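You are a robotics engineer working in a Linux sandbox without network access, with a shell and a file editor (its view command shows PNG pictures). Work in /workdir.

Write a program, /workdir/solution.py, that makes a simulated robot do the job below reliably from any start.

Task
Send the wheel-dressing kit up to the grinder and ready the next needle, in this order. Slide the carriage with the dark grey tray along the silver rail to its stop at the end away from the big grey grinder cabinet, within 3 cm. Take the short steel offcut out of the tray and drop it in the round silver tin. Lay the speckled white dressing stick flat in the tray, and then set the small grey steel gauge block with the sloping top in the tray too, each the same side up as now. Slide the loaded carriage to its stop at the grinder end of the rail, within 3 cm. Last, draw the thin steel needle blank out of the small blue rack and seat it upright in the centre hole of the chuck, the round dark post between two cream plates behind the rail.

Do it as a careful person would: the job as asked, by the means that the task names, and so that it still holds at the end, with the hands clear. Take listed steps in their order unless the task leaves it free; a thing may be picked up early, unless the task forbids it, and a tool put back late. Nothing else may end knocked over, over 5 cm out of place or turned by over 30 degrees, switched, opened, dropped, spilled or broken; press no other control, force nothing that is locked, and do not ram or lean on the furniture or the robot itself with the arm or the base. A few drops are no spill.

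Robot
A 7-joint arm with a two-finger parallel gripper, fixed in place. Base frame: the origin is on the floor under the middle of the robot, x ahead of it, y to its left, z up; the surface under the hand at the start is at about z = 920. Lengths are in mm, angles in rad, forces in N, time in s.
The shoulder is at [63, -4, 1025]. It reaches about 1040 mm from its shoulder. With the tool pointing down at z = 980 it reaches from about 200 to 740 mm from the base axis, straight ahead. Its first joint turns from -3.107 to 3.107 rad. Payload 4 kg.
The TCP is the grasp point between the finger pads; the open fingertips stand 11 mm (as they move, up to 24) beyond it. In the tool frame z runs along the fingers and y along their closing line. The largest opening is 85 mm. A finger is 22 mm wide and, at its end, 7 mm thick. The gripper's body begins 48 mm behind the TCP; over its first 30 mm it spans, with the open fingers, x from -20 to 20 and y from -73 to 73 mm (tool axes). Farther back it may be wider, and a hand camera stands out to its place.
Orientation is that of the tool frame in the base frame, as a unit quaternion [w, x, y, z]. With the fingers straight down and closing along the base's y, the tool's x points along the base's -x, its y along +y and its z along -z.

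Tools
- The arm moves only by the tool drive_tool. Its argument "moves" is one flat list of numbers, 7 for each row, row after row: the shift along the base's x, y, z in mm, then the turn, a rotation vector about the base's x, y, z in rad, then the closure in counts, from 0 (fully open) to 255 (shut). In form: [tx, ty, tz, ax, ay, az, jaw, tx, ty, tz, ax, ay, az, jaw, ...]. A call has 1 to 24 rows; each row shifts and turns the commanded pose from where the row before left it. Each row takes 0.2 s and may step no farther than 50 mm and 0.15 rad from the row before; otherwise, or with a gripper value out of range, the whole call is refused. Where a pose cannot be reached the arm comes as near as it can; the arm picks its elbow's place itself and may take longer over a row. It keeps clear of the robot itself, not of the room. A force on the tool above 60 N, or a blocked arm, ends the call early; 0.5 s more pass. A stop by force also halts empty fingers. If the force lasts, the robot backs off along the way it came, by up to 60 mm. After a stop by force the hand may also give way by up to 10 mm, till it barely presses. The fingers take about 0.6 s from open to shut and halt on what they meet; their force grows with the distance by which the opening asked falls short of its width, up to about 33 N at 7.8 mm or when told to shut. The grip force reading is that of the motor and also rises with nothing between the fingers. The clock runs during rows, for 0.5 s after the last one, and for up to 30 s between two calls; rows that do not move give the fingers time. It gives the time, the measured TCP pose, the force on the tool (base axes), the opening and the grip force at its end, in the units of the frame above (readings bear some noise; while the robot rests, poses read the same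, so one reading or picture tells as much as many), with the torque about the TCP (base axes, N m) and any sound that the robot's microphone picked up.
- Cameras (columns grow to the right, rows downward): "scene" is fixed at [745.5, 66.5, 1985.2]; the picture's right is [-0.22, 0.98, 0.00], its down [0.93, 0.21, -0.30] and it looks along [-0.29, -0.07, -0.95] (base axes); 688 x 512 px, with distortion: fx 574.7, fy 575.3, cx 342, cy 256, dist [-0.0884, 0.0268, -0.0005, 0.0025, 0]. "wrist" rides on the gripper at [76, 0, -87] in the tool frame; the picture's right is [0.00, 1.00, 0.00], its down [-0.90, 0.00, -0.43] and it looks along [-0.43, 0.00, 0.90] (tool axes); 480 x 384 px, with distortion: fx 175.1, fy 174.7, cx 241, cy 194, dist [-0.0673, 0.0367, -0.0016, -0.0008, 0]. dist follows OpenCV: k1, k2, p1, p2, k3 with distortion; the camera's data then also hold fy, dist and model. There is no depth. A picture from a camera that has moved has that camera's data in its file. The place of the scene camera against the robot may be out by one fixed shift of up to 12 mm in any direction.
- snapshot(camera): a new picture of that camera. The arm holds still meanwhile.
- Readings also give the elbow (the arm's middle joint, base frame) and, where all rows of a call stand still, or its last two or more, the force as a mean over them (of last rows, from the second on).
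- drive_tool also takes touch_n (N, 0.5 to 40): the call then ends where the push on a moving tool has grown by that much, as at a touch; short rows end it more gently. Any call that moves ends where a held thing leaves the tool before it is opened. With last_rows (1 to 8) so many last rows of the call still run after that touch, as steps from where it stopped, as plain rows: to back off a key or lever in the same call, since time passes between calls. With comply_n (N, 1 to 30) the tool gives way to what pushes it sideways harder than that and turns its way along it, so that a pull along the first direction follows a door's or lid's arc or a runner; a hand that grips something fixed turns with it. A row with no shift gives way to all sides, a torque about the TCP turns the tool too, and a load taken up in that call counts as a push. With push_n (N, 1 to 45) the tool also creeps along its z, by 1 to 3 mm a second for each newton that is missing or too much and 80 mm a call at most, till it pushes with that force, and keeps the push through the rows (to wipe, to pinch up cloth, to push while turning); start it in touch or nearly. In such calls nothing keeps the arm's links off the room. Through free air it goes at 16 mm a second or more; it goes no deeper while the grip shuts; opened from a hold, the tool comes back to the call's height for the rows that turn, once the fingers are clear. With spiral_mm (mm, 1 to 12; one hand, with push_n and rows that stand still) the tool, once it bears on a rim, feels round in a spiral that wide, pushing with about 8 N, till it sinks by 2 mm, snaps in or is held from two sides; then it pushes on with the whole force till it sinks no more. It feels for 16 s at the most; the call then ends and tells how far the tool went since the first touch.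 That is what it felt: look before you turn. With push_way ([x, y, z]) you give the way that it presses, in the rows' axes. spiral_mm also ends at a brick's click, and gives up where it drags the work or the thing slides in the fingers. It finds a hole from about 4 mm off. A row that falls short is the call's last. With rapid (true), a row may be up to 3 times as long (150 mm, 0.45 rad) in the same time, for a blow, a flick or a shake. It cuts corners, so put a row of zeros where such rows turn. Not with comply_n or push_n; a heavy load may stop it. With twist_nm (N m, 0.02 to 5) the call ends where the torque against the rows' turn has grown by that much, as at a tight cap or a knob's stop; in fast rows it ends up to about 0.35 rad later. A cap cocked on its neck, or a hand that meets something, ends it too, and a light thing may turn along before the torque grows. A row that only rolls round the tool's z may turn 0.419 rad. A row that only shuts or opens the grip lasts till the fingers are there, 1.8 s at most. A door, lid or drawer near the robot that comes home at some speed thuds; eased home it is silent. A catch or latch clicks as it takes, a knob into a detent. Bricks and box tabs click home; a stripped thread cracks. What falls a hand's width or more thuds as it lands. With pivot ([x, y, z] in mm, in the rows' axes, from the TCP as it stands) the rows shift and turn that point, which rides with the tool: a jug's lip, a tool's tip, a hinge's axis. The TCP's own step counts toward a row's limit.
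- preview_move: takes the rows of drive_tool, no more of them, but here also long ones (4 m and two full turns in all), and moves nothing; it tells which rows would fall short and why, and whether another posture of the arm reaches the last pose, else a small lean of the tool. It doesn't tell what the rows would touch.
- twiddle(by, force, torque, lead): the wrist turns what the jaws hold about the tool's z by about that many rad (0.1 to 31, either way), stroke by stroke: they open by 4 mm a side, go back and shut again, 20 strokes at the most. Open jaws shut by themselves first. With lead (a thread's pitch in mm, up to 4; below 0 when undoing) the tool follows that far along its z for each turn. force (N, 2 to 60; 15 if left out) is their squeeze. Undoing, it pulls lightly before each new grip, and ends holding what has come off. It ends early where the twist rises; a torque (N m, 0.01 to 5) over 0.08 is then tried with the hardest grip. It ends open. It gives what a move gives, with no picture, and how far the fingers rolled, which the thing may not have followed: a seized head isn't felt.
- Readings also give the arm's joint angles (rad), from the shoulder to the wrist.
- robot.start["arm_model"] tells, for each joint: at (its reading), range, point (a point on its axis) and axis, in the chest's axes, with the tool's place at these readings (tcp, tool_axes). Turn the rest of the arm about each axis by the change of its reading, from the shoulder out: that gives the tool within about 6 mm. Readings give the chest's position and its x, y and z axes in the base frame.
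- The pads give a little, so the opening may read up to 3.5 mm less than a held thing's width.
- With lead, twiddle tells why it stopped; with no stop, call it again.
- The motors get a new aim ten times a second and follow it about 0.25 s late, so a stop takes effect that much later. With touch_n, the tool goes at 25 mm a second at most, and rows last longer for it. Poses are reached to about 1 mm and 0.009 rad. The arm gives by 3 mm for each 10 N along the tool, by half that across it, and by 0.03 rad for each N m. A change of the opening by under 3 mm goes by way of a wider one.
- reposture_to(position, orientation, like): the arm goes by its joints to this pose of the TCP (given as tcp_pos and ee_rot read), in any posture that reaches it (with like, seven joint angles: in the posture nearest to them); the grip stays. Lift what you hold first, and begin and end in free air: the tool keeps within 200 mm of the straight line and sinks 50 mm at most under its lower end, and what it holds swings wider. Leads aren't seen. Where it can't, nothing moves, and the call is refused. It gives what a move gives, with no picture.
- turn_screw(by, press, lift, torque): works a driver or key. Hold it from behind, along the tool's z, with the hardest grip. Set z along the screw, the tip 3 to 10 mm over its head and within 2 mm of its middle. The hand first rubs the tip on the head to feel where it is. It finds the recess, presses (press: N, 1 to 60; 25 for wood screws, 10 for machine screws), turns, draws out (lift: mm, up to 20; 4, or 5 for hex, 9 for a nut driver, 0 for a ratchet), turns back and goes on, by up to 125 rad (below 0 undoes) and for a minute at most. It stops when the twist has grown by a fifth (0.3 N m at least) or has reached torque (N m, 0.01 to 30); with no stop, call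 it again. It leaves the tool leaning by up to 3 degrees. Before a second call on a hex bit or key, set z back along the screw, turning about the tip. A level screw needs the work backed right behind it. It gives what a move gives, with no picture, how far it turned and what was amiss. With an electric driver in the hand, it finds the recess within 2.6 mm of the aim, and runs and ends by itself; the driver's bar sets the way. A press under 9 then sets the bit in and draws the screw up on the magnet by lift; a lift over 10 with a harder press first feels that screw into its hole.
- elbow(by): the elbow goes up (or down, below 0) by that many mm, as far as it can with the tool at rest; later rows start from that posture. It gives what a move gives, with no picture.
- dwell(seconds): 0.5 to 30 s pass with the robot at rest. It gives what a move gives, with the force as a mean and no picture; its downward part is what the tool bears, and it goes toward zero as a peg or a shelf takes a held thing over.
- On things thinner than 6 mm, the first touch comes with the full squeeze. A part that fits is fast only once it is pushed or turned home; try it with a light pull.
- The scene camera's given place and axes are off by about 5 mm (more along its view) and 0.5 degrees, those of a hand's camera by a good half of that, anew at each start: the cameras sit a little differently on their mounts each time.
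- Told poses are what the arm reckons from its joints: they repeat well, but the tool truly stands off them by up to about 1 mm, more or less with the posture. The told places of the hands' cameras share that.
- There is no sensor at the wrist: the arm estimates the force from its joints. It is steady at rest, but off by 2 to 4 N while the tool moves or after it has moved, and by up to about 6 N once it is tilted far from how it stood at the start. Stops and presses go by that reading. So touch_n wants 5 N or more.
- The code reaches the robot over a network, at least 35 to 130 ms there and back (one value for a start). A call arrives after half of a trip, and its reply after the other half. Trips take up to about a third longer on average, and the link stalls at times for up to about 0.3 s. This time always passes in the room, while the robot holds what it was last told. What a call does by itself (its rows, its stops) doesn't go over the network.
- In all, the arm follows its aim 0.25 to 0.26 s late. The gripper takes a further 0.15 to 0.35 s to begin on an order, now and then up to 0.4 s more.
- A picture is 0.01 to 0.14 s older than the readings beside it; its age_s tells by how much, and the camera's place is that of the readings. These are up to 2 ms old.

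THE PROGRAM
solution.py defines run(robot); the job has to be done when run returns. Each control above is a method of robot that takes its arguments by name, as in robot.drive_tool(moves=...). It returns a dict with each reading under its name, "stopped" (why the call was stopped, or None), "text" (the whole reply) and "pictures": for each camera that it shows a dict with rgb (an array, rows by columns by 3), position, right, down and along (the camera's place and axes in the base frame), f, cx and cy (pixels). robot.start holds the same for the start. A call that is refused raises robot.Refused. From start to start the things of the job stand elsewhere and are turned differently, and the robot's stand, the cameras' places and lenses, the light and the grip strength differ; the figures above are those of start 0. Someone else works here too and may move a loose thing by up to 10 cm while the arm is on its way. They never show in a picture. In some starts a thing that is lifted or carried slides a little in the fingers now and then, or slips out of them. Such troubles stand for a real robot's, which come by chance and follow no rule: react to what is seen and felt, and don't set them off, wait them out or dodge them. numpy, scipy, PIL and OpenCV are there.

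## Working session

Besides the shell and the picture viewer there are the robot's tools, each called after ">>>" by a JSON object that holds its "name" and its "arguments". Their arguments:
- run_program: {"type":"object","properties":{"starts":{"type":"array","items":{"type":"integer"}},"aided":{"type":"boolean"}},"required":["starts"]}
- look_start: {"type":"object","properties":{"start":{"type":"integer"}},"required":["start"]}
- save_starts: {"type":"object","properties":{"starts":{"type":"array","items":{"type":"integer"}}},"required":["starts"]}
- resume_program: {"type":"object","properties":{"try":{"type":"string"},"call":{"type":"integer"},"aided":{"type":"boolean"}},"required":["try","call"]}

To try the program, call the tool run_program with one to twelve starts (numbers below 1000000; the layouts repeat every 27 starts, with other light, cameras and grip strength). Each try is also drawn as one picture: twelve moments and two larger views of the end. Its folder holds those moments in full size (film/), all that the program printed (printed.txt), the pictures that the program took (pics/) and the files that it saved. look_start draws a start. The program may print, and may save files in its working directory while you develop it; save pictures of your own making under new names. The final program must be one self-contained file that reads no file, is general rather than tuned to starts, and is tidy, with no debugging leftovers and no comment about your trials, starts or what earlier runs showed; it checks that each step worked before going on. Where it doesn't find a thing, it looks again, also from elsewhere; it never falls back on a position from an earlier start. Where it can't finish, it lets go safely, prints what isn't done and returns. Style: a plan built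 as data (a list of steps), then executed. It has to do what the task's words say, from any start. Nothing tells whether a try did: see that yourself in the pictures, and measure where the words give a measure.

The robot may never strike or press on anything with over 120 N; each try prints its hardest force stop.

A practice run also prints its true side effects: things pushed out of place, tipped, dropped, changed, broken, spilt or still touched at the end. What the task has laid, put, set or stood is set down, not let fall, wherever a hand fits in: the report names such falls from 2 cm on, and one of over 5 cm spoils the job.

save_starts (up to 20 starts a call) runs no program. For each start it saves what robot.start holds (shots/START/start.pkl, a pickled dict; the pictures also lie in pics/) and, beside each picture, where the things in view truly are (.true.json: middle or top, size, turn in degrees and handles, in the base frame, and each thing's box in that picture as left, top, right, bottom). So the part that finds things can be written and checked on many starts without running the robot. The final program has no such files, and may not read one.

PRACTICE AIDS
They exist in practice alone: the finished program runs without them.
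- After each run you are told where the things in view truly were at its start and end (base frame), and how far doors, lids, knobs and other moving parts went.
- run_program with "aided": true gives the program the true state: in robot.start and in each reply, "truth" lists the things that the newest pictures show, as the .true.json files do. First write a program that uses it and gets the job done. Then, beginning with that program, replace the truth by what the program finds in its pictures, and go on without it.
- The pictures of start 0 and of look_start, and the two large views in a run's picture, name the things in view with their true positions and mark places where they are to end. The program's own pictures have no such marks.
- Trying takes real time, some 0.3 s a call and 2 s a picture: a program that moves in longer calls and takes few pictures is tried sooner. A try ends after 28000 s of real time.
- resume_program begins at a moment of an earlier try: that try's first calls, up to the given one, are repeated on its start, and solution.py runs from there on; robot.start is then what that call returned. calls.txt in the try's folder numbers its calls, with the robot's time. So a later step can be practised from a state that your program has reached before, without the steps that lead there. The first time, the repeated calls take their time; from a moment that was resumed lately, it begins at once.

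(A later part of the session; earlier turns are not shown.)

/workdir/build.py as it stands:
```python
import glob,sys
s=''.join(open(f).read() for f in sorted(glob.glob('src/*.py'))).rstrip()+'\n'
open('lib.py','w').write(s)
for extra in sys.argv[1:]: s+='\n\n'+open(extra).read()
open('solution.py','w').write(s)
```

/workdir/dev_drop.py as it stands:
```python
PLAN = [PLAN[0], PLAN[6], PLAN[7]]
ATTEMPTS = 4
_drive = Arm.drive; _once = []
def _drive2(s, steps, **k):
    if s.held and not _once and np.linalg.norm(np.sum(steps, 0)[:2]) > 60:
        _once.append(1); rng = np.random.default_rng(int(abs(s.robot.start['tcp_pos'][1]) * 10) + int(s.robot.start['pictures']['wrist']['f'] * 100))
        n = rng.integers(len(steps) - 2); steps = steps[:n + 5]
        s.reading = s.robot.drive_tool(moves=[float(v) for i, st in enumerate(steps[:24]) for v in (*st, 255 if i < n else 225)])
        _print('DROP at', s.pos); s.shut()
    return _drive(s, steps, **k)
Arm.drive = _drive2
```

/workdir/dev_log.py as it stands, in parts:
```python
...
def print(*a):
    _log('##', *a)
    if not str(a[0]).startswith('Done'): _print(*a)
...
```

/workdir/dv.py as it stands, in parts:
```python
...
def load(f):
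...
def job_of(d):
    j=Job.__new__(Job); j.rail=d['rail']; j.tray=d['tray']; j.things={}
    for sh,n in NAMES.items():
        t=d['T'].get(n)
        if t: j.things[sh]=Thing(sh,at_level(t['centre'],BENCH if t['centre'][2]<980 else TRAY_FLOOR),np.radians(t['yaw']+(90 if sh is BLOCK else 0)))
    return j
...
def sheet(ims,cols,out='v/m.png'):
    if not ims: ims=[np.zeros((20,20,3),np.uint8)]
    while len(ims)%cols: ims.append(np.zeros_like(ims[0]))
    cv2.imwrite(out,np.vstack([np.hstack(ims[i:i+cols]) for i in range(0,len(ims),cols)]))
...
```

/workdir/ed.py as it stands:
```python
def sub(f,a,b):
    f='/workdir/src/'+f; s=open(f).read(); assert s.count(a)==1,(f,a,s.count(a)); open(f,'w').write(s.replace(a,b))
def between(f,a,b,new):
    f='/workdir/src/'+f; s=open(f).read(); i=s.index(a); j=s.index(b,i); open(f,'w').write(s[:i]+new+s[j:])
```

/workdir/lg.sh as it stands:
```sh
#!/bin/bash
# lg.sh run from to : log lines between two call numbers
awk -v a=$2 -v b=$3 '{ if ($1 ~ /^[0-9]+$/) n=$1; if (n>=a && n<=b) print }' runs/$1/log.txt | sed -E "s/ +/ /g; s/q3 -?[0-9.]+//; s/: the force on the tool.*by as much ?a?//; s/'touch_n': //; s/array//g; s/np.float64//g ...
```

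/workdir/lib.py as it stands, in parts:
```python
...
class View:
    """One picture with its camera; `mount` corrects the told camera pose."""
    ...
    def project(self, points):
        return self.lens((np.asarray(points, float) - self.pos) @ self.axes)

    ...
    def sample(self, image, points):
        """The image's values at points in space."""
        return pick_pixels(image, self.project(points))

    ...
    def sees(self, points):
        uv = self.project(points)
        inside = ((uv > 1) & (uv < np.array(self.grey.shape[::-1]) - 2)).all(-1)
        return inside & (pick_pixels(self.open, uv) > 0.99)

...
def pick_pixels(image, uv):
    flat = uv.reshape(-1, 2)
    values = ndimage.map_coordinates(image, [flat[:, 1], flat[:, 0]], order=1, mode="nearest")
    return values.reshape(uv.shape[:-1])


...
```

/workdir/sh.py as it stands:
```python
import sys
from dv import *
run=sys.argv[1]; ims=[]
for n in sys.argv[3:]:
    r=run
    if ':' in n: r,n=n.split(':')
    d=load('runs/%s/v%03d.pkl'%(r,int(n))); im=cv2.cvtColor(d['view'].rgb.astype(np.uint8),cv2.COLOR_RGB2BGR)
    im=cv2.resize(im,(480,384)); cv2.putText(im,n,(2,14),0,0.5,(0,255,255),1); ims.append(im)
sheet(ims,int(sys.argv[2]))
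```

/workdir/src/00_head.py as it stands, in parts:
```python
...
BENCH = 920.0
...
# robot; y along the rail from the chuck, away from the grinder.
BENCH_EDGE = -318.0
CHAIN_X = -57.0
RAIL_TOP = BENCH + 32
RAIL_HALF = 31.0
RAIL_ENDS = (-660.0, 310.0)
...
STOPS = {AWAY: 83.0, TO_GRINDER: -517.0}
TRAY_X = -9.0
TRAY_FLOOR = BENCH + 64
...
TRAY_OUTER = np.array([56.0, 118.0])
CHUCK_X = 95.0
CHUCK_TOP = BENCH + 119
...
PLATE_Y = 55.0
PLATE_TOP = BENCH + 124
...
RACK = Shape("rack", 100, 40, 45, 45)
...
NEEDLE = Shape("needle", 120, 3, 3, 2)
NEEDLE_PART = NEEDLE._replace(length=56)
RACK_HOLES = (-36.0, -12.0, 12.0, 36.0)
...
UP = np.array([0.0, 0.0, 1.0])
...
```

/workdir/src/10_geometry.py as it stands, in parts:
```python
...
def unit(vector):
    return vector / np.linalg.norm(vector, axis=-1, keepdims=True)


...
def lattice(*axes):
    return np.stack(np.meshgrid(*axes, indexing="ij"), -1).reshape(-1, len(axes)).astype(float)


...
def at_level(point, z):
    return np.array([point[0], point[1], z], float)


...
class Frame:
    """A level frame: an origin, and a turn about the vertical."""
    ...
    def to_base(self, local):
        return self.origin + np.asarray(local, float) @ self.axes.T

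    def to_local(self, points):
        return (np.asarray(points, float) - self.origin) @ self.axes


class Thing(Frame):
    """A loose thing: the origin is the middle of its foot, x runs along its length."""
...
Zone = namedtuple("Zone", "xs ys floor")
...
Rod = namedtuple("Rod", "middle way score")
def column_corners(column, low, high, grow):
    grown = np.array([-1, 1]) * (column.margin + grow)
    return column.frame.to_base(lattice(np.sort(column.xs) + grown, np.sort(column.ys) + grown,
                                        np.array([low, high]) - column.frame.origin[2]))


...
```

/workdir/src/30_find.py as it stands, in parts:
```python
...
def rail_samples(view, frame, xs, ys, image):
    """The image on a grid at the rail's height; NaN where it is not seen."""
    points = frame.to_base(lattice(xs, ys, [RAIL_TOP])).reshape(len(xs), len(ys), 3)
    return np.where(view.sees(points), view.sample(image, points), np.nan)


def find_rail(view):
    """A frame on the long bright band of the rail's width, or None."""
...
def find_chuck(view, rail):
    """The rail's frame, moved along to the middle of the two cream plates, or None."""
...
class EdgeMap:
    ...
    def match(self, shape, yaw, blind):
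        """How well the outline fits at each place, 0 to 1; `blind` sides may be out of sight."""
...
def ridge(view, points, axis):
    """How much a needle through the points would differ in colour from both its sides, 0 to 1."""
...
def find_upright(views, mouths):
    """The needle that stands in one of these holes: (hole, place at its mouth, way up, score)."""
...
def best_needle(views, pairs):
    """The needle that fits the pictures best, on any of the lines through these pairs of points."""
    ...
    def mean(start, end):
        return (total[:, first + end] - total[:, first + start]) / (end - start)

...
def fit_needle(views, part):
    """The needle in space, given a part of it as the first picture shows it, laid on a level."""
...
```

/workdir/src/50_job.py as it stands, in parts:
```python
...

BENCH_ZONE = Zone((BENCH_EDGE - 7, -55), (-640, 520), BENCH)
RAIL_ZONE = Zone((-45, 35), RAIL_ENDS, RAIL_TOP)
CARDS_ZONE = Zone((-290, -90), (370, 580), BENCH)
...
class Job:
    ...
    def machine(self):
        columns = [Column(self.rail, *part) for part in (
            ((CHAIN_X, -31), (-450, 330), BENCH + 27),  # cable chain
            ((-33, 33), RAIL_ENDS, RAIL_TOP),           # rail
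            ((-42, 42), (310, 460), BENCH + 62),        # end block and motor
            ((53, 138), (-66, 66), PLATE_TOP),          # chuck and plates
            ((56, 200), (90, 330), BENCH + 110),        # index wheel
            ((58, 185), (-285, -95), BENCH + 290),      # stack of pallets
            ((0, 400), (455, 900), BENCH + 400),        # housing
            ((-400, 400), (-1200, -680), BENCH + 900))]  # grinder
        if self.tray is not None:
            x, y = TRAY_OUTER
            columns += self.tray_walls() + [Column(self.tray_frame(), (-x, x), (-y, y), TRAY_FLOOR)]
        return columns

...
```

```bash
cd /workdir && ./lg.sh 017_start32 90 120 | cut -c1-130; ./lg.sh 017_start33 36 60 | grep -v drive | cut -c1-130;  ./lg.sh 017_start34 52 66 | grep snap; ls runs/017_start32/v1*
```

```text
90 snap wrist
 fit_needle Rod(middle=([521.65, 149.03, 945.76]), way=([0.9 , 0.05, 0.43]), score=np.float32(0.83303845)) {'name': 'needle blank'
91 drive 24 [112.6 -49.8 -58.8] 200 t 159.7 p [530.9, 150.7, 1022.3] F [-4.1, 1.3, -0.8] w 18.3  
92 drive 2 [ 4.7 -2.1 -2.4] 200 t 160.6 p [536.1, 148.5, 1019.4] F [-3.2, -0.6, -0.3] w 18.3  
93 drive 8 [ 0. 0. -37.9] 200 {8.0} t 162.8 p [535.4, 148.5, 981.3] F [-0.3, 0.5, 0.1] w 18.3  
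94 drive 13 [ 0. 0. -12.8] 200 {6} t 165.9 p [535.7, 148.5, 969.1] F [0.7, 1.0, 2.0] w 18.3  
95 drive 4 [0. 0. 0.] 255 t 167.7 p [535.7, 148.5, 969.0] F [0.3, 0.8, 1.8] w 3.1  
 close_on_needle None tip [75.16 1.26 36.34] 
96 drive 6 [ 0. 0. 45.] 255 t 169.4 p [535.4, 148.8, 1014.5] F [-1.3, 0.1, -2.1] w 3.1  
97 drive 17 [-74.7 154.5 69.7] 255 t 173.6 p [460.8, 303.7, 1084.0] F [-1.8, -0.3, -1.6] w 3.1  
98 snap wrist (' blank', [469.0, 293.0, 1063.0], -174.0, 1)
 find_tip None tip [75.16 1.26 36.34] 
99 drive 4 [ 55.1 -34.3 15.2] 255 t 175.2 p [515.9, 269.8, 1099.1] F [-1.4, 1.8, 1.7] w 3.1  
100 snap wrist (' blank', [523.0, 258.0, 1078.0], 178.0, 0)
 find_tip None tip [89.6 1.26 40.4 ] 
101 drive 3 [ 19.5 -33.1 20.1] 255 t 176.5 p [536.3, 236.6, 1119.7] F [-2.3, 0.6, 0.6] w 3.1  
102 snap wrist (' blank', [543.0, 224.0, 1099.0], 178.0, 1)
 find_tip None tip [108.86 1.26 45.8 ] 
103 drive 10 [-181.3 121.4 -47.5] 255 t 179.3 p [354.6, 358.2, 1070.9] F [-0.2, 0.8, 1.3] w 3.1  
104 snap wrist (' blank', [365.0, 349.0, 1050.0], -165.0, 1)
 find_tip None tip [63.61 1.27 33.1 ] 
## seat the needle in the chuck: the end of the needle cannot be made out
105 drive 6 [106.1 -54.9 13.3] 255 t 181.2 p [461.0, 302.2, 1084.6] F [-0.6, 1.3, 0.1] w 3.1  
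106 snap wrist (' blank', [470.0, 292.0, 1064.0], -173.0, 1)
 find_tip None tip [75.16 1.26 36.34] 
107 drive 4 [ 54.9 -32.8 14.6] 255 t 182.6 p [515.9, 269.6, 1099.0] F [-1.4, -0.6, 0.2] w 3.1  
108 snap wrist (' blank', [523.0, 258.0, 1078.0], 178.0, 1)
 find_tip None tip [89.6 1.26 40.4 ] 
109 drive 3 [ 19.5 -32.9 20.2] 255 t 183.8 p [535.3, 236.9, 1120.1] F [0.2, 0.8, 0.1] w 3.1  
110 snap wrist (' blank', [542.0, 225.0, 1099.0], 178.0, 1)
 find_tip None tip [108.86 1.26 45.8 ] 
111 drive 10 [-180.3 121.1 -47.9] 255 t 186.7 p [355.0, 358.8, 1071.6] F [-1.4, 0.7, 1.2] w 3.1  
112 snap wrist (' blank', [365.0, 349.0, 1051.0], -165.0, 1)
 find_tip None tip [63.61 1.27 33.1 ] 
## seat the needle in the chuck: the end of the needle cannot be made out
113 drive 16 [ 180.7 -210.3 33.4] 255 t 190.7 p [536.8, 148.9, 1105.8] F [-2.7, 2.4, -0.2] w 3.1  
114 drive 5 [ -1.1 -0.4 -91.8] 255 t 192.2 p [535.0, 149.2, 1013.1] F [-1.9, 0.6, -0.2] w 3.1  
115 drive 23 [ 0. 0. -44.1] 255 {8.0} t 197.4 p [535.4, 148.2, 970.2] F [-1.0, -0.3, 1.2] w 3.1  
116 drive 3 [0. 0. 0.] 222 t 199.1 p [535.4, 148.2, 970.2] F [-1.5, -0.4, 0.4] w 10.8  
117 drive 6 [ 0. 0. 90.] 222 t 200.9 p [535.5, 148.5, 1060.3] F [-0.9, -1.0, -1.4] w 10.8  
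118 drive 8 [-146.1 20.2 99.7] 222 t 203.3 p [389.1, 168.6, 1159.9] F [-2.0, 1.6, -0.8] w 10.8  
## Not done: seat the needle in the chuck; take the hand away
cpu 47.556907509999995 wall 255.55693674087524 rail (([684.36, 168.23, 0. ]), -0.0015711413157730462) -273.25 [ 1.27 -1.11 -0.55 -
37 snap wrist
 find_upright 0.063612625 
39 snap wrist
 saw rack [400.1 112.6 920. ] 0 0.77 err [0.1 0.6]
 saw tin [350.6 -1.5 920. ] 0 0.83 err [-0.4 1.5]
41 snap wrist
44 snap wrist
 find_upright 0.18033545 
46 snap wrist
 saw rack [400.1 112.2 920. ] 179 0.77 err [0.1 0.2]
 saw tin [350.6 -1.9 920. ] 0 0.83 err [-0.4 1.1]
48 snap wrist
51 snap wrist
 find_upright 0.29538953 
55 snap wrist
 saw rack [399.6 110.5 920. ] 178 0.78 err [-0.4 -1.5]
## seat the needle in the chuck: the fingers did not close on the needle
53 snap wrist
56 snap wrist
58 snap wrist
61 snap wrist
63 snap wrist
runs/017_start32/v100.pkl
runs/017_start32/v102.pkl
runs/017_start32/v104.pkl
runs/017_start32/v106.pkl
runs/017_start32/v108.pkl
runs/017_start32/v110.pkl
runs/017_start32/v112.pkl
```

```bash
cd /workdir && python3 sh.py 017_start32 3 55 98 100 017_start33:39 017_start33:48 017_start33:51 017_start34:53 017_start34:61 017_start34:63 017_start31:53 017_start31:56 017_start31:58
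```

```text
(no output)
```

View /workdir/v/m.png

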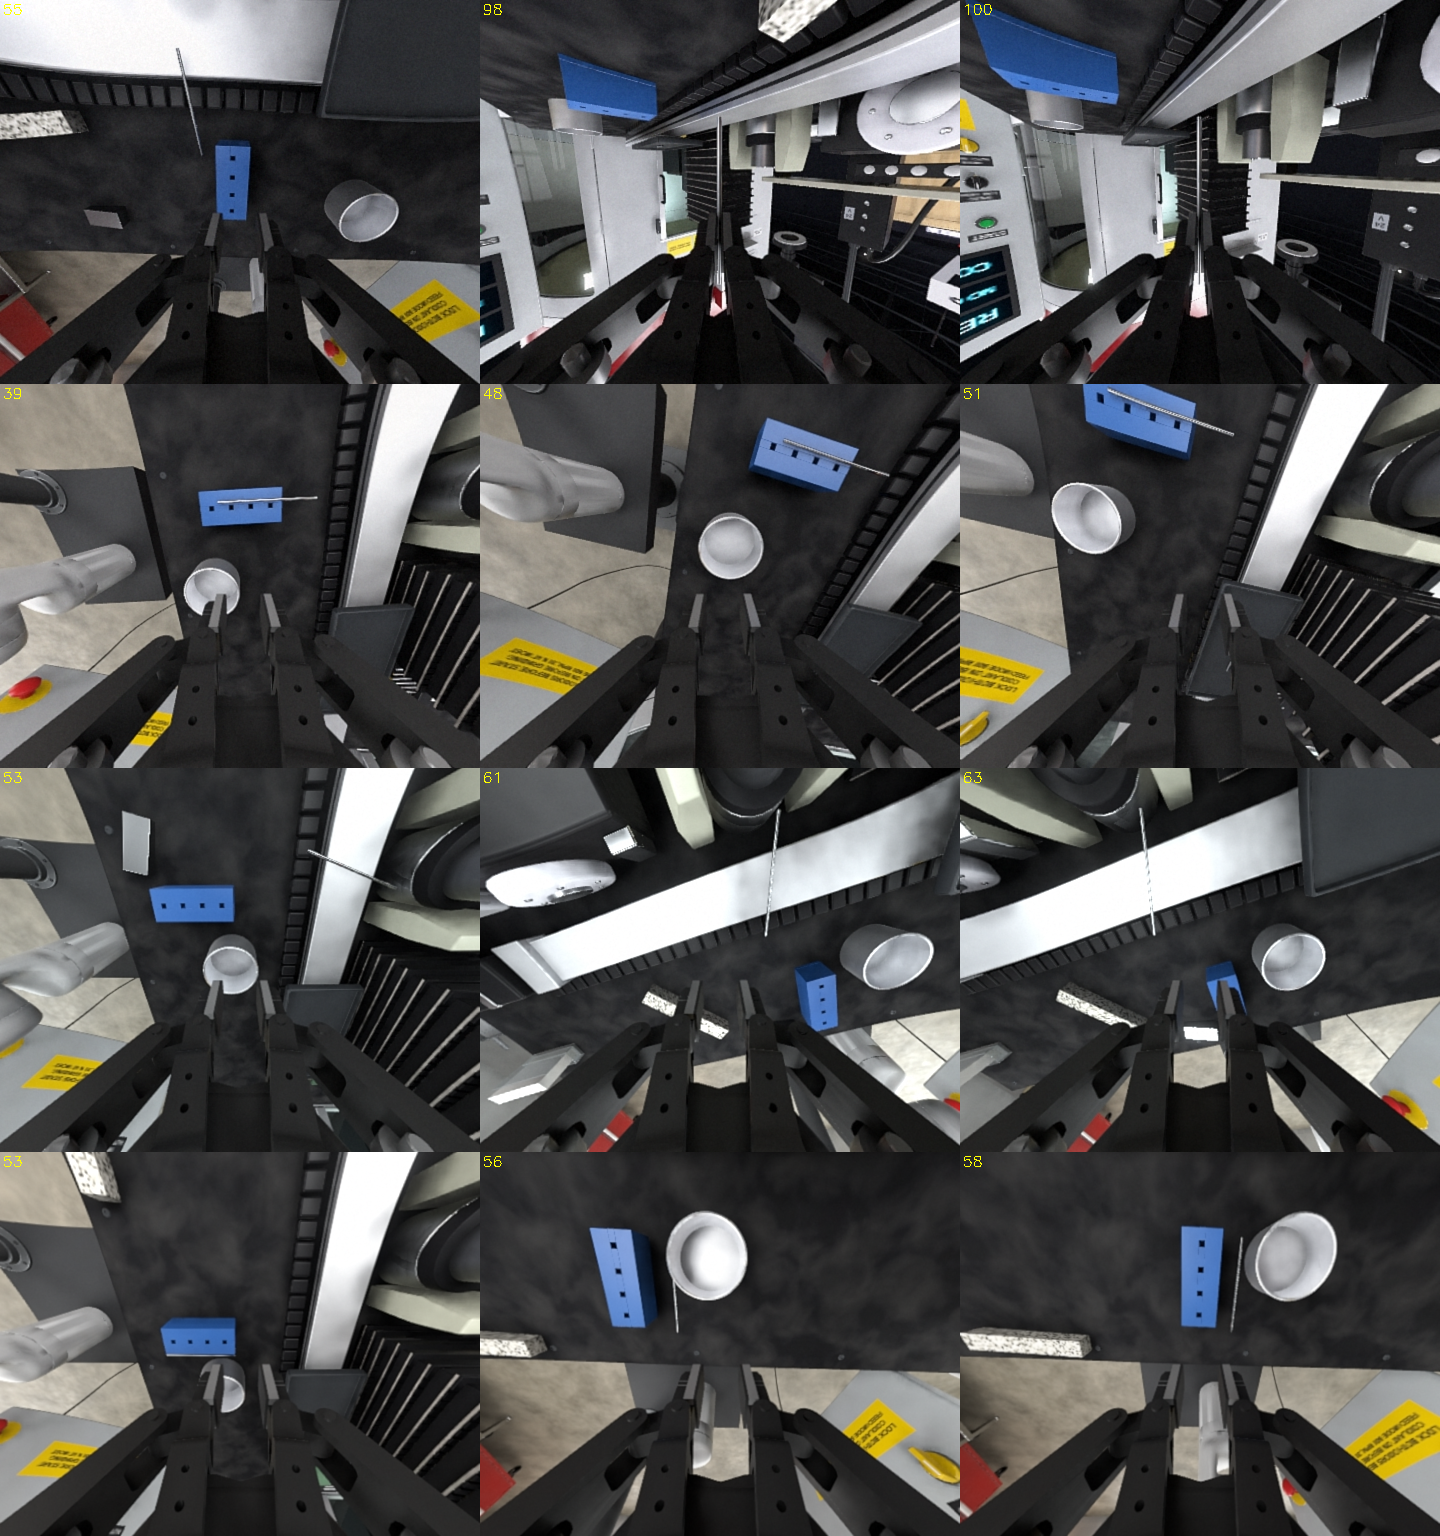

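```bash
cd /workdir && cat > t9.py <<'E'
from dv import *
import glob
rows={1:[],-1:[]}
for r in (31,32,33,34,35):
  for f in sorted(glob.glob('runs/017_start%d/v*.pkl'%r))[:26]:
    d=load(f)
    if d['cam']!='wrist' or 'index chuck' not in d['T']: continue
    v=d['view']; c=d['T']['index chuck']['centre']
    fr=Frame([c[0]-100,c[1],0],0); eye=fr.to_local(v.pos)
    if abs(eye[1])>250 or v.axes[2,2]>-0.7: continue
    xs=np.arange(-60,60,0.1); y=np.clip(eye[1],-40,200)
    g=rail_samples(v,fr,xs,y+np.arange(-10,10,2.),v.grey).mean(1)
    if np.isnan(g).any(): continue
    gr=np.gradient(ndimage.gaussian_filter1d(g,6))
    for s in (1,-1):
        x=xs[np.argmin(s*gr)]
        rows[s].append(((x-eye[0])/(eye[2]-RAIL_TOP),x))
for s in rows:
    a=np.array(rows[s]); a=a[s*a[:,0]>-0.1] if s>0 else a
    p=least_squares(lambda p:p[0]+p[1]*a[:,0]-a[:,1],[30*s,0],loss='cauchy',f_scale=.5)
    print(s,len(a),p.x,np.median(abs(p.fun)))
E
python3 t9.py; grep -h find_upright runs/01[56]_start*/log.txt | awk '{printf "%.2f ",$2}'
```

```text
1 75 [30.67  8.5 ] 0.4830576602304788
-1 75 [-28.75   8.23] 0.47478136435188745
0.00 0.00 0.00 0.00 0.00 0.00 0.00 0.00 0.00 0.00 0.00 0.00 0.00 0.00 0.00 0.00 0.00 0.00 0.00 0.00 0.00 0.00 0.00 0.00 0.00 0.00 0.00 0.00 0.00 0.00 0.00 0.00 0.00 0.00 0.00 0.00 0.00 0.00 0.00 0.00 0.00 0.00 0.00 0.00 0.00 0.00 0.00 0.00 0.00 0.00 0.00 0.00 0.00 0.00 0.00 0.00 0.00 0.00 0.00 0.00 0.00 0.00 0.00 0.00 0.00 0.00 0.00 0.00 0.00 0.00 0.00 0.00 0.00 0.00 0.00 0.00 0.00 0.00 
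```

```bash
cd /workdir && for d in runs/01[56]_start*; do grep -h find_upright $d/log.txt | sed -E 's/.*[( ]([0-9]\.[0-9]+)\)* *$/\1/' | awk '{printf "%.2f ",$1}'; echo -n "| "; done; cat ed.py; cat > e1.py <<'E'
from ed import *
sub('00_head.py','BENCH_EDGE = -318.0\nCHAIN_X = -57.0\nRAIL_TOP = BENCH + 32\nRAIL_HALF = 31.0','BENCH_EDGE = -313.0\nCHAIN_X = -52.0\nRAIL_TOP = BENCH + 42\nRAIL_HALF = 30.0')
sub('00_head.py','TRAY_X = -9.0','TRAY_X = -4.0')
sub('00_head.py','CHUCK_X = 95.0','CHUCK_X = 100.0')
sub('50_job.py','(BENCH_EDGE - 7, -55)','(BENCH_EDGE - 7, -50)')
sub('50_job.py','Zone((-45, 35), RAIL_ENDS','Zone((-40, 35), RAIL_ENDS')
sub('50_job.py','((-33, 33), RAIL_ENDS','((-31, 31), RAIL_ENDS')
sub('50_job.py','(53, 138)','(58, 143)')
sub('50_job.py','(56, 200)','(60, 205)')
sub('50_job.py','(58, 185)','(62, 190)')
E
python3 e1.py; python3 build.py dev_log.py dev_drop.py; cat > t9.py <<'E'
from dv import *
ims=[]
for r,n in (('34',53),('34',61),('32',98),('33',51)):
    d=load('runs/017_start%s/v%03d.pkl'%(r,n)); c=d['T']['index chuck']['centre']; d['rail']=Frame([c[0]-100,c[1],0],0)
    j=job_of(d); v=d['view']; K=1.6
    im=cv2.resize(cv2.cvtColor((255*(v.rgb/255)**0.55).astype(np.uint8),cv2.COLOR_RGB2BGR),None,fx=K,fy=K)
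    for col in j.machine()[:6]:
        P=column_corners(col,col.top,col.top,0)[::2][[0,1,3,2,0]]
        for a,b in zip(P,P[1:]):
            pts=np.linspace(a,b,60); pts=pts[(pts-v.pos)@v.axes[:,2]>0.5*np.linalg.norm(pts-v.pos,axis=1)]
            for uv in v.project(pts): cv2.circle(im,tuple(int(x) for x in (uv+.5)*K),1,(0,0,255),-1)
    ims.append(im)
sheet(ims,2)
E
python3 t9.py
```

```text
0.00 0.00 | 0.00 0.00 | 0.00 0.00 | 0.00 0.00 0.00 | 0.00 0.00 | 0.00 0.00 | 0.00 0.00 | 0.00 0.00 | 0.00 0.00 | 0.00 0.00 | 0.00 0.00 | 0.00 0.00 | | 0.00 0.00 | 0.00 0.00 0.00 0.00 0.00 0.00 0.00 0.00 0.00 0.00 0.00 0.00 0.00 0.00 0.00 0.00 0.00 0.00 0.00 0.00 0.00 0.00 0.00 0.00 | 0.00 0.00 | 0.00 0.00 | 0.00 0.00 | 0.00 0.00 0.00 0.00 0.00 0.00 0.00 0.00 0.00 0.00 0.00 0.00 0.00 0.00 0.00 0.00 0.00 0.00 0.00 0.00 0.00 | def sub(f,a,b):
    f='/workdir/src/'+f; s=open(f).read(); assert s.count(a)==1,(f,a,s.count(a)); open(f,'w').write(s.replace(a,b))
def between(f,a,b,new):
    f='/workdir/src/'+f; s=open(f).read(); i=s.index(a); j=s.index(b,i); open(f,'w').write(s[:i]+new+s[j:])
```

View /workdir/v/m.png

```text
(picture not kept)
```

```bash
cd /workdir; cat > e1.py <<'E'
from ed import *
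sub('00_head.py','CHAIN_X = -52.0','CHAIN_X = -56.0')
sub('50_job.py','((CHAIN_X, -31), (-450, 330), BENCH + 27),','((CHAIN_X, -31), (-450, 330), BENCH + 22),')
E
python3 e1.py; python3 build.py dev_log.py dev_drop.py; cat > t9.py <<'E'
from dv import *
import glob,re
for run in sorted(glob.glob('runs/01[567]_start*')):
    L=open(run+'/log.txt').read().splitlines(); snaps=[]; out=[]
    for l in L:
        m=re.match(r'(\d+) snap wrist',l)
        if m: snaps.append(int(m[1]))
        if 'find_upright' in l and len(out)<7:
            ds=[load('%s/v%03d.pkl'%(run,n)) for n in snaps[-2:]]; T=ds[-1]['T']; nd=T['needle blank']
            if ds[-1]['pos'][2]<1120:
                t=T['blue needle rack']; rack=Thing(RACK,at_level(t['centre'],BENCH),np.radians(t['yaw']))
                M=rack.to_base(lattice(RACK_HOLES,[0],[RACK.height])); vs=[d['view'] for d in ds]
                mo,pl,ax,sc=find_upright(vs,M); pts=pl+np.arange(6,79,1.5)[:,None]*ax
                out.append('R%s %.2f/%.2f'%('+' if nd['tilt']<8 else '-',*[ridge(v,pts,UP).mean() for v in vs]))
            else:
                out.append('C%s %.2f'%('+' if nd['centre'][2]>1050 else '-',find_upright([ds[-1]['view']],[at_level(T['index chuck']['centre'],CHUCK_TOP)])[3]))
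    print(run[5:],'  '.join(out))
E
python3 t9.py
```

```text
015_start10 R+ 0.45/0.53  C+ 0.59
015_start11 R+ 0.41/0.46  C+ 0.48
015_start12 R+ 0.49/0.47  C+ 0.67
015_start13 R+ 0.39/0.43  C+ 0.25  C+ 0.48
015_start14 R+ 0.46/0.45  C+ 0.43
015_start15 R+ 0.38/0.49  C+ 0.44
015_start16 R+ 0.37/0.43  C+ 0.39
015_start17 R+ 0.43/0.46  C+ 0.47
015_start7 R+ 0.47/0.45  C+ 0.36
015_start9 R+ 0.41/0.49  C+ 0.60
016_start18 R+ 0.45/0.47  C+ 0.36
016_start19 R+ 0.38/0.51  C+ 0.45
016_start20 
016_start21 R+ 0.40/0.45  C+ 0.47
016_start22 R+ 0.47/0.38  C- 0.19  C- 0.20  C- 0.16  R- 0.02/0.28  R- 0.17/0.11  C- 0.24
016_start23 R+ 0.42/0.50  C+ 0.42
016_start24 R+ 0.50/0.48  C+ 0.51
016_start25 R+ 0.44/0.52  C+ 0.69
016_start26 R+ 0.42/0.49  C- 0.22  C- 0.21  C- 0.08  R- 0.11/0.09  R- 0.13/0.22  C- 0.21
017_start30 R+ 0.44/0.48  C- 0.19  C- 0.19  C- 0.09  R- 0.11/0.11  R- 0.17/0.27  C+ 0.30
017_start31 R+ 0.44/0.47  C- 0.16  C- 0.21  C- 0.07  R- 0.23/0.12  R- 0.10/0.16  C- 0.16
017_start32 R+ 0.47/0.48  C- 0.21  C- 0.17  C- 0.07  R- 0.18/0.12  R- 0.16/0.26  C- 0.25
017_start33 R+ 0.46/0.51  C- 0.20  C- 0.25  C- 0.06  R- 0.06/0.25  R- 0.25/0.32  C- 0.24
017_start34 R+ 0.48/0.48  C- 0.19  C- 0.26  C- 0.12  R- 0.06/0.18  R- 0.09/0.19  C- 0.24
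017_start35 R+ 0.41/0.43  C- 0.17  C- 0.17  C- 0.05  R+ 0.35/0.45  C+ 0.24  C+ 0.57
017_start36 
017_start37 R+ 0.40/0.55  C- 0.21  C- 0.22  C- 0.12  R- 0.15/0.14  R- 0.20/0.24  C+ 0.59
```

```bash
cd /workdir && cat > t10.py <<'E'
from dv import *
import glob,re,sys,lib,time
def cases(pat):
    for run in sorted(glob.glob('runs/'+pat)):
        L=open(run+'/log.txt').read().splitlines(); snaps=[]; seen=set(); last=None
        for l in L:
            m=re.match(r'(\d+) snap wrist',l)
            if m: snaps.append(int(m[1]))
            m=re.match(r'\s+saw needle \[(.*?)\] (\d+) ([\d.]+)',l)
            if m:
                part=Thing(NEEDLE_PART,np.array(m[1].split(),float),np.radians(float(m[2])),float(m[3]))
                if snaps[-1]!=last: seed=snaps[-1]
                k=len(snaps)
            if 'fit_needle' in l:
                last=snaps[-1]; key=tuple((part.origin/15).round())
                if key in seen: continue
                seen.add(key); ns=[seed]+snaps[k:]; ds=[load('%s/v%03d.pkl'%(run,n)) for n in ns]
                yield run[5:],ns,part,ds
if __name__=='__main__':
    for run,ns,part,ds in cases(sys.argv[1]):
        nd=ds[-1]['T']['needle blank']; t=time.time()
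        rod=fit_needle([d['view'] for d in ds],part)
        print(run,ns,part.origin.round(),'%.2f'%part.score,'-> err',(rod.middle-nd['centre']).round(1),'tilt %d/%d'%(np.degrees(np.arccos(abs(rod.way[2]))),nd['tilt']),'score %.2f'%rod.score,'%.1fs'%(time.time()-t))
E
python3 t10.py '017*'
```

```text
017_start30 [53, 55, 57] [494.  72. 920.] 0.89 -> err [-0.3  2.5  1.4] tilt 88/90 score 0.83 1.6s
017_start31 [53, 56, 58] [423.  -0. 920.] 0.59 -> err [-2.4 -3.1  7.4] tilt 88/90 score 0.26 1.6s
017_start31 [53, 60, 63] [546.  69. 952.] 0.81 -> err [159.   62.7  24.1] tilt 88/90 score 0.41 1.6s
017_start31 [85, 92, 95] [546.  67. 952.] 0.81 -> err [159.3  65.3  22.8] tilt 85/90 score 0.39 1.6s
017_start31 [85, 98, 100] [528. 188. 920.] 0.54 -> err [135.  168.9  11.7] tilt 87/90 score 0.30 1.6s
017_start31 [85, 102, 106] [546. 128. 952.] 0.77 -> err [158.9  54.4  24.1] tilt 87/90 score 0.53 1.6s
017_start31 [128, 139, 142] [529.  76. 920.] 0.48 -> err [135.1 124.6  11.2] tilt 87/90 score 0.26 1.6s
017_start31 [128, 144, 147] [546. 127. 952.] 0.80 -> err [159.3  61.5  25.6] tilt 87/90 score 0.50 1.6s
017_start32 [53, 55, 57] [524. 147. 920.] 0.87 -> err [-1.2  0.9 -0.7] tilt 66/64 score 0.82 1.6s
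017_start32 [86, 88, 90] [494. 146. 920.] 0.86 -> err [-1.4  1.1 -1.2] tilt 64/64 score 0.83 1.6s
017_start34 [53, 56, 58] [352.  88. 920.] 0.55 -> err [-167.7  -54.6   34. ] tilt 87/90 score 0.24 1.6s
017_start34 [53, 61, 63] [540. 167. 952.] 0.84 -> err [ 1.5 -2.4 12.1] tilt 74/90 score 0.40 1.6s
017_start34 [92, 94, 96] [296. 194. 920.] 0.58 -> err [-228.1   22.2   -1.2] tilt 32/90 score 0.16 1.5s
017_start34 [130, 132, 134] [478. 194. 920.] 0.52 -> err [-65.4  15.8 -30.9] tilt 88/90 score 0.29 1.6s
017_start37 [54, 56, 58] [427. 179. 920.] 0.90 -> err [0.9 0.7 1.1] tilt 68/110 score 0.86 1.5s
```

```bash
cd /workdir && cat > e1.py <<'E'
from ed import *
between('30_find.py','def ridge(','def find_upright','''def ridge(view, points, axis):
    """How much a needle through the points would differ in colour from both its sides, 0 to 1."""
    aside = unit(np.cross(points - view.pos, axis))
    uv = view.project(points)
    step = view.project(points + aside) - uv
    smooth = cv2.split(np.log(cv2.GaussianBlur(view.rgb, (0, 0), 0.6) + 15))
    left, *lines, right = (np.array([pick_pixels(colour, uv + offset * step) for colour in smooth])
                           for offset in (-3.8, -1.1, 0, 1.1, 3.8))
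    contrast = np.sqrt(np.maximum(((lines - left) * (lines - right)).mean(1), 0)).mean(0)
    return view.sees(points) * contrast / (contrast + 0.18)


''')
between('30_find.py','def best_needle(','def fit_needle','''def best_needle(views, pairs):
    """The needle that fits the pictures best, on any of the lines through these pairs of points."""
    ways, steps = unit(pairs[:, 1:] - pairs[:, :1]), np.arange(-120.0, 121, 2)
    points = pairs.mean(1, keepdims=True) + steps[:, None] * ways
    shown = np.sort([ridge(view, points, ways) for view in views], 0)
    total = np.cumsum(shown[:-1].mean(0) * (points[..., 2] > BENCH - 6), 1)
    count, margin = NEEDLE.length // 2, 10
    first = np.arange(margin, len(steps) - count - margin)

    def mean(start, end):
        return (total[:, first + end] - total[:, first + start]) / (end - start)

    ends = mean(0, 4) - mean(-4, 0) + mean(count - 4, count) - mean(count, count + 4)
    scores = mean(0, count) + 0.1 * ends - 0.6 * np.maximum(mean(-margin, -1), mean(count + 1, count + margin))
    line, start = np.unravel_index(scores.argmax(), scores.shape)
    return Rod(points[line, first[start] + 1:][:count].mean(0), ways[line, 0], scores[line, start])


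''')
E
python3 e1.py; python3 build.py dev_log.py dev_drop.py; python3 t10.py '017*' & python3 t9.py > /tmp/o9; wait; cut -c1-130 /tmp/o9
```

```text
017_start30 [53, 55, 57] [494.  72. 920.] 0.89 -> err [-0.1  2.5  0.6] tilt 89/90 score 0.91 1.4s
017_start31 [53, 56, 58] [423.  -0. 920.] 0.59 -> err [-1.3  0.4  4.4] tilt 84/90 score 0.60 1.4s
017_start31 [53, 60, 63] [546.  69. 952.] 0.81 -> err [161.7  65.3  16.7] tilt 80/90 score 0.40 1.4s
017_start31 [85, 92, 95] [546.  67. 952.] 0.81 -> err [162.3  64.9  14.7] tilt 79/90 score 0.34 1.4s
017_start31 [85, 98, 100] [528. 188. 920.] 0.54 -> err [136.  186.8   4.9] tilt 78/90 score 0.29 1.4s
017_start31 [85, 102, 106] [546. 128. 952.] 0.77 -> err [158.8  54.2  23.8] tilt 86/90 score 0.53 1.4s
017_start31 [128, 139, 142] [529.  76. 920.] 0.48 -> err [134.8 102.6  10.1] tilt 89/90 score 0.32 1.3s
017_start31 [128, 144, 147] [546. 127. 952.] 0.80 -> err [159.3  55.3  26.6] tilt 88/90 score 0.54 1.4s
017_start32 [53, 55, 57] [524. 147. 920.] 0.87 -> err [-1.2  0.9 -0.7] tilt 64/64 score 0.85 1.4s
017_start32 [86, 88, 90] [494. 146. 920.] 0.86 -> err [-0.9  0.9 -2.2] tilt 65/64 score 0.86 1.4s
017_start34 [53, 56, 58] [352.  88. 920.] 0.55 -> err [-163.8  -55.1   32.9] tilt 89/90 score 0.27 1.5s
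017_start34 [53, 61, 63] [540. 167. 952.] 0.84 -> err [ 0.   2.2 -3.5] tilt 89/90 score 0.59 1.5s
017_start34 [92, 94, 96] [296. 194. 920.] 0.58 -> err [-238.7   48.5  -44.4] tilt 80/90 score 0.10 1.5s
017_start34 [130, 132, 134] [478. 194. 920.] 0.52 -> err [-64.2  29.6 -35.7] tilt 77/90 score 0.30 1.5s
017_start37 [54, 56, 58] [427. 179. 920.] 0.90 -> err [1.3 0.7 0.9] tilt 66/110 score 0.82 1.5s
015_start10 R+ 0.49/0.55  C+ 0.63
015_start11 R+ 0.44/0.51  C+ 0.55
015_start12 R+ 0.51/0.50  C+ 0.71
015_start13 R+ 0.44/0.48  C+ 0.27  C+ 0.53
015_start14 R+ 0.47/0.50  C+ 0.54
015_start15 R+ 0.42/0.51  C+ 0.49
015_start16 R+ 0.41/0.47  C+ 0.44
015_start17 R+ 0.47/0.49  C+ 0.51
015_start7 R+ 0.52/0.49  C+ 0.41
015_start9 R+ 0.45/0.52  C+ 0.64
016_start18 R+ 0.48/0.51  C+ 0.41
016_start19 R+ 0.43/0.53  C+ 0.48
016_start20 
016_start21 R+ 0.44/0.49  C+ 0.51
016_start22 R+ 0.52/0.45  C- 0.21  C- 0.24  C- 0.20  R- 0.12/0.24  R- 0.17/0.18  C- 0.29
016_start23 R+ 0.46/0.53  C+ 0.46
016_start24 R+ 0.53/0.52  C+ 0.55
016_start25 R+ 0.48/0.55  C+ 0.72
016_start26 R+ 0.44/0.53  C- 0.30  C- 0.27  C- 0.10  R- 0.15/0.11  R- 0.13/0.24  C- 0.28
017_start30 R+ 0.48/0.51  C- 0.25  C- 0.26  C- 0.11  R- 0.14/0.16  R- 0.20/0.31  C+ 0.37
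017_start31 R+ 0.49/0.49  C- 0.17  C- 0.24  C- 0.09  R- 0.27/0.18  R- 0.11/0.20  C- 0.17
017_start32 R+ 0.51/0.50  C- 0.27  C- 0.24  C- 0.09  R- 0.25/0.16  R- 0.21/0.30  C- 0.35
017_start33 R+ 0.50/0.54  C- 0.25  C- 0.28  C- 0.10  R- 0.09/0.27  R- 0.34/0.39  C- 0.32
017_start34 R+ 0.51/0.51  C- 0.25  C- 0.28  C- 0.18  R- 0.19/0.11  R- 0.12/0.23  C- 0.29
017_start35 R+ 0.45/0.46  C- 0.22  C- 0.22  C- 0.08  R+ 0.41/0.47  C+ 0.27  C+ 0.62
017_start36 
017_start37 R+ 0.46/0.57  C- 0.26  C- 0.27  C- 0.16  R- 0.17/0.18  R- 0.25/0.28  C+ 0.65
```

```bash
cd /workdir && cat > t9.py <<'E'
from dv import *
import glob,re
rng=np.random.default_rng(0)
for run in sorted(glob.glob('runs/01[56]_start*')):
    out=[]
    for f in sorted(glob.glob(run+'/v*.pkl'))[:6]:
        d=load(f)
        if d['cam']!='wrist' or d['mount'] is None or 'index chuck' not in d['T']: continue
        c=d['T']['index chuck']['centre']; band=Frame([c[0]-100+rng.uniform(-12,12),0,0],rng.uniform(-.015,.015))
        r=find_chuck(d['view'],band); e=d['view'].pos-c
        out.append('(%d,%d):%s'%(e[0]+100,e[1],r and round((r.to_base([100,0,0])-c)[1])))
    print(run[5:],*out)
E
python3 t9.py
```

```text
015_start10 (-125,-276):None (-126,85):None (-126,373):None (13,85):-2
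015_start11 (-115,-264):None (-116,96):None (-115,384):None (25,95):-1
015_start12 (-122,-280):None (-122,82):None (-122,370):None (16,80):-1
015_start13 (-124,97):None (-124,386):None (15,96):-3
015_start14 (-134,-273):None (-133,87):None (-134,377):408 (7,87):-1
015_start15 (-127,-271):None (-128,89):None (-128,376):None (12,87):-2
015_start16
015_start17 (-130,-259):None (-130,101):None (-130,391):None (9,99):-2
015_start7 (-114,87):None (-114,375):None (24,86):-3
015_start9 (-120,99):None (-120,390):415 (20,99):-1
016_start18 (-124,-275):None (-124,85):None (-126,373):409 (15,84):-1
016_start19 (-122,98):None (-123,386):None (17,96):-2
016_start20 (-115,-263):None (-116,97):None (-117,384):None (24,98):1
016_start21 (-128,-268):None (-132,93):None (-142,379):None (5,94):-2
016_start22 (-122,-255):None (-120,105):None (-122,392):None (17,103):-5
016_start23 (-128,101):None (-128,389):412 (9,101):-2
016_start24 (-125,106):None (-125,395):None (13,105):-3
016_start25 (-122,87):None (-118,379):408 (22,87):-2
016_start26 (-121,-258):None (-122,102):None (-123,390):None (19,102):0
```

```bash
cd /workdir; cat > t9.py <<'E'
from dv import *
import json,glob
def cues(view, rail):
    tone, ys = view.tone(1.0), np.arange(-700, 700, 1.0)
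    def shade(x, offsets, z, percent=50):
        local = lattice(x + np.linspace(-20, 20, 7), offsets, [z])
        points = rail.to_base(local + ys[:, None, None] * [0, 1, 0])
        return np.percentile(np.where(view.sees(points), view.sample(tone, points), np.nan), percent, axis=1)
    signs = [shade(CHUCK_X, [y - 4, y, y + 4], PLATE_TOP, 15) - np.fmin(*[shade(CHUCK_X, [y + k], PLATE_TOP) for k in (-12, 12)]) for y in (-PLATE_Y, PLATE_Y)]
    signs += [shade(0, [y - np.sign(y) * 15], RAIL_TOP) - shade(0, [y + np.sign(y) * m], RAIL_TOP) for y,m in zip(RAIL_ENDS,(15,45))]
    return ys,np.nan_to_num(signs)
R=[]
for s in range(120):
    st=pickle.load(open('shots/%d/start.pkl'%s,'rb')); v=View(st['pictures']['scene'])
    T={}
    for f in glob.glob('shots/%d/pics/*.true.json'%s):
        j=json.load(open(f)); 
        for t in (j if isinstance(j,list) else j['things']): T[t['name']]=t
    b=find_rail(v); tr=(T.get('index chuck') or T.get('index chuck bore'))['centre']
    ys,c=cues(v,b); y0=b.to_local(tr)[1]; S=np.clip(c,0,0.9).sum(0); near=abs(ys-y0)<30
    k=np.argmax(S*near); kf=np.argmax(S*(abs(ys-y0)>40))
    R.append((S[k],S[kf],ys[k]-y0))
    if S[k]<2.5 or S[kf]>2.0: print(s,c[:,k],round(ys[k]-y0),c[:,kf],round(ys[kf]-y0))
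R=np.array(R); print(R.min(0),R.max(0),(R[:,0]-R[:,1]).min())
E
python3 t9.py
```

```text
Traceback (most recent call last):
  File "/workdir/t9.py", line 19, in <module>
    b=find_rail(v); tr=(T.get('index chuck') or T.get('index chuck bore'))['centre']
                       ~~~~~~~~~~~~~~~~~~~~~~~~~~~~~~~~~~~~~~~~~~~~~~~~~~~^^^^^^^^^^
KeyError: 'centre'
```

```bash
cd /workdir && sed -i "s/tr=(T.get('index chuck') or T.get('index chuck bore'))\['centre'\]/tr=(T.get('index chuck') or T.get('index chuck bore')); tr=tr.get('centre') or tr['top']/" t9.py && python3 t9.py
```

```text
6 [1.27 1.42 0.92 1.4 ] 3 [0.9  0.73 1.21 0.  ] 511
15 [1.03 1.64 0.69 0.  ] 13 [ 0.87  0.4   0.   -0.02] -548
34 [1.1  1.03 0.66 0.  ] 29 [-1.44  0.28  0.99  0.  ] 43
36 [ 0.11 -0.29  2.11  1.61] 24 [ 1.08 -0.   -0.01  0.91] 110
50 [1.43 1.81 0.91 1.47] 2 [0.03 0.94 1.21 0.27] 499
66 [0.83 1.65 0.83 1.41] 8 [-0.03  0.72  1.18  0.48] 505
78 [1.17 1.92 0.94 1.42] 12 [-0.01  0.73  0.96  0.42] 535
104 [1.03 1.2  1.12 1.38] 8 [0.68 0.66 0.89 0.  ] 530
110 [1.11 1.63 0.95 1.22] -4 [0.87 0.68 1.43 0.  ] 513
[  1.91   0.93 -14.  ] [ 3.6   2.53 29.  ] 0.11250162124633789
```

```bash
cd /workdir && cat > t9.py <<'E'
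from dv import *
import glob,re
rng=np.random.default_rng(0)
for run in sorted(glob.glob('runs/01[567]_start*')):
    out=[]; seen=set()
    for f in sorted(glob.glob(run+'/v*.pkl')):
        d=pickle.load(open(f,'rb'))
        if d['cam']!='wrist' or d['mount'] is None or 'index chuck' not in d['T']: continue
        c=d['T']['index chuck']['centre']; e=np.array(d['pic']['position'])-c; key=tuple((e/30).round())
        if not(-195<e[0]<-110 and d['pic']['position'][2]>1200) or key in seen: continue
        seen.add(key); d=load(f)
        band=Frame([c[0]-100+rng.uniform(-12,12),0,0],rng.uniform(-.015,.015))
        r=find_chuck(d['view'],band)
        out.append('(%d,%d):%s'%(e[0]+100,e[1],r and round((r.to_base([100,0,0])-c)[1])))
    if out: print(run[5:],*out)
E
python3 t9.py
```

```text
015_start13 (-43,50):-3
016_start22 (-43,48):-3
016_start26 (-44,52):0 (-19,296):None (-65,322):None (-61,323):None (-68,321):None
017_start30 (-45,52):-1
017_start31 (-46,49):-3
017_start32 (-46,50):-1
017_start33 (-44,51):-1
017_start34 (-46,51):-2
017_start35 (-44,50):-3
017_start37 (-47,50):-2
```

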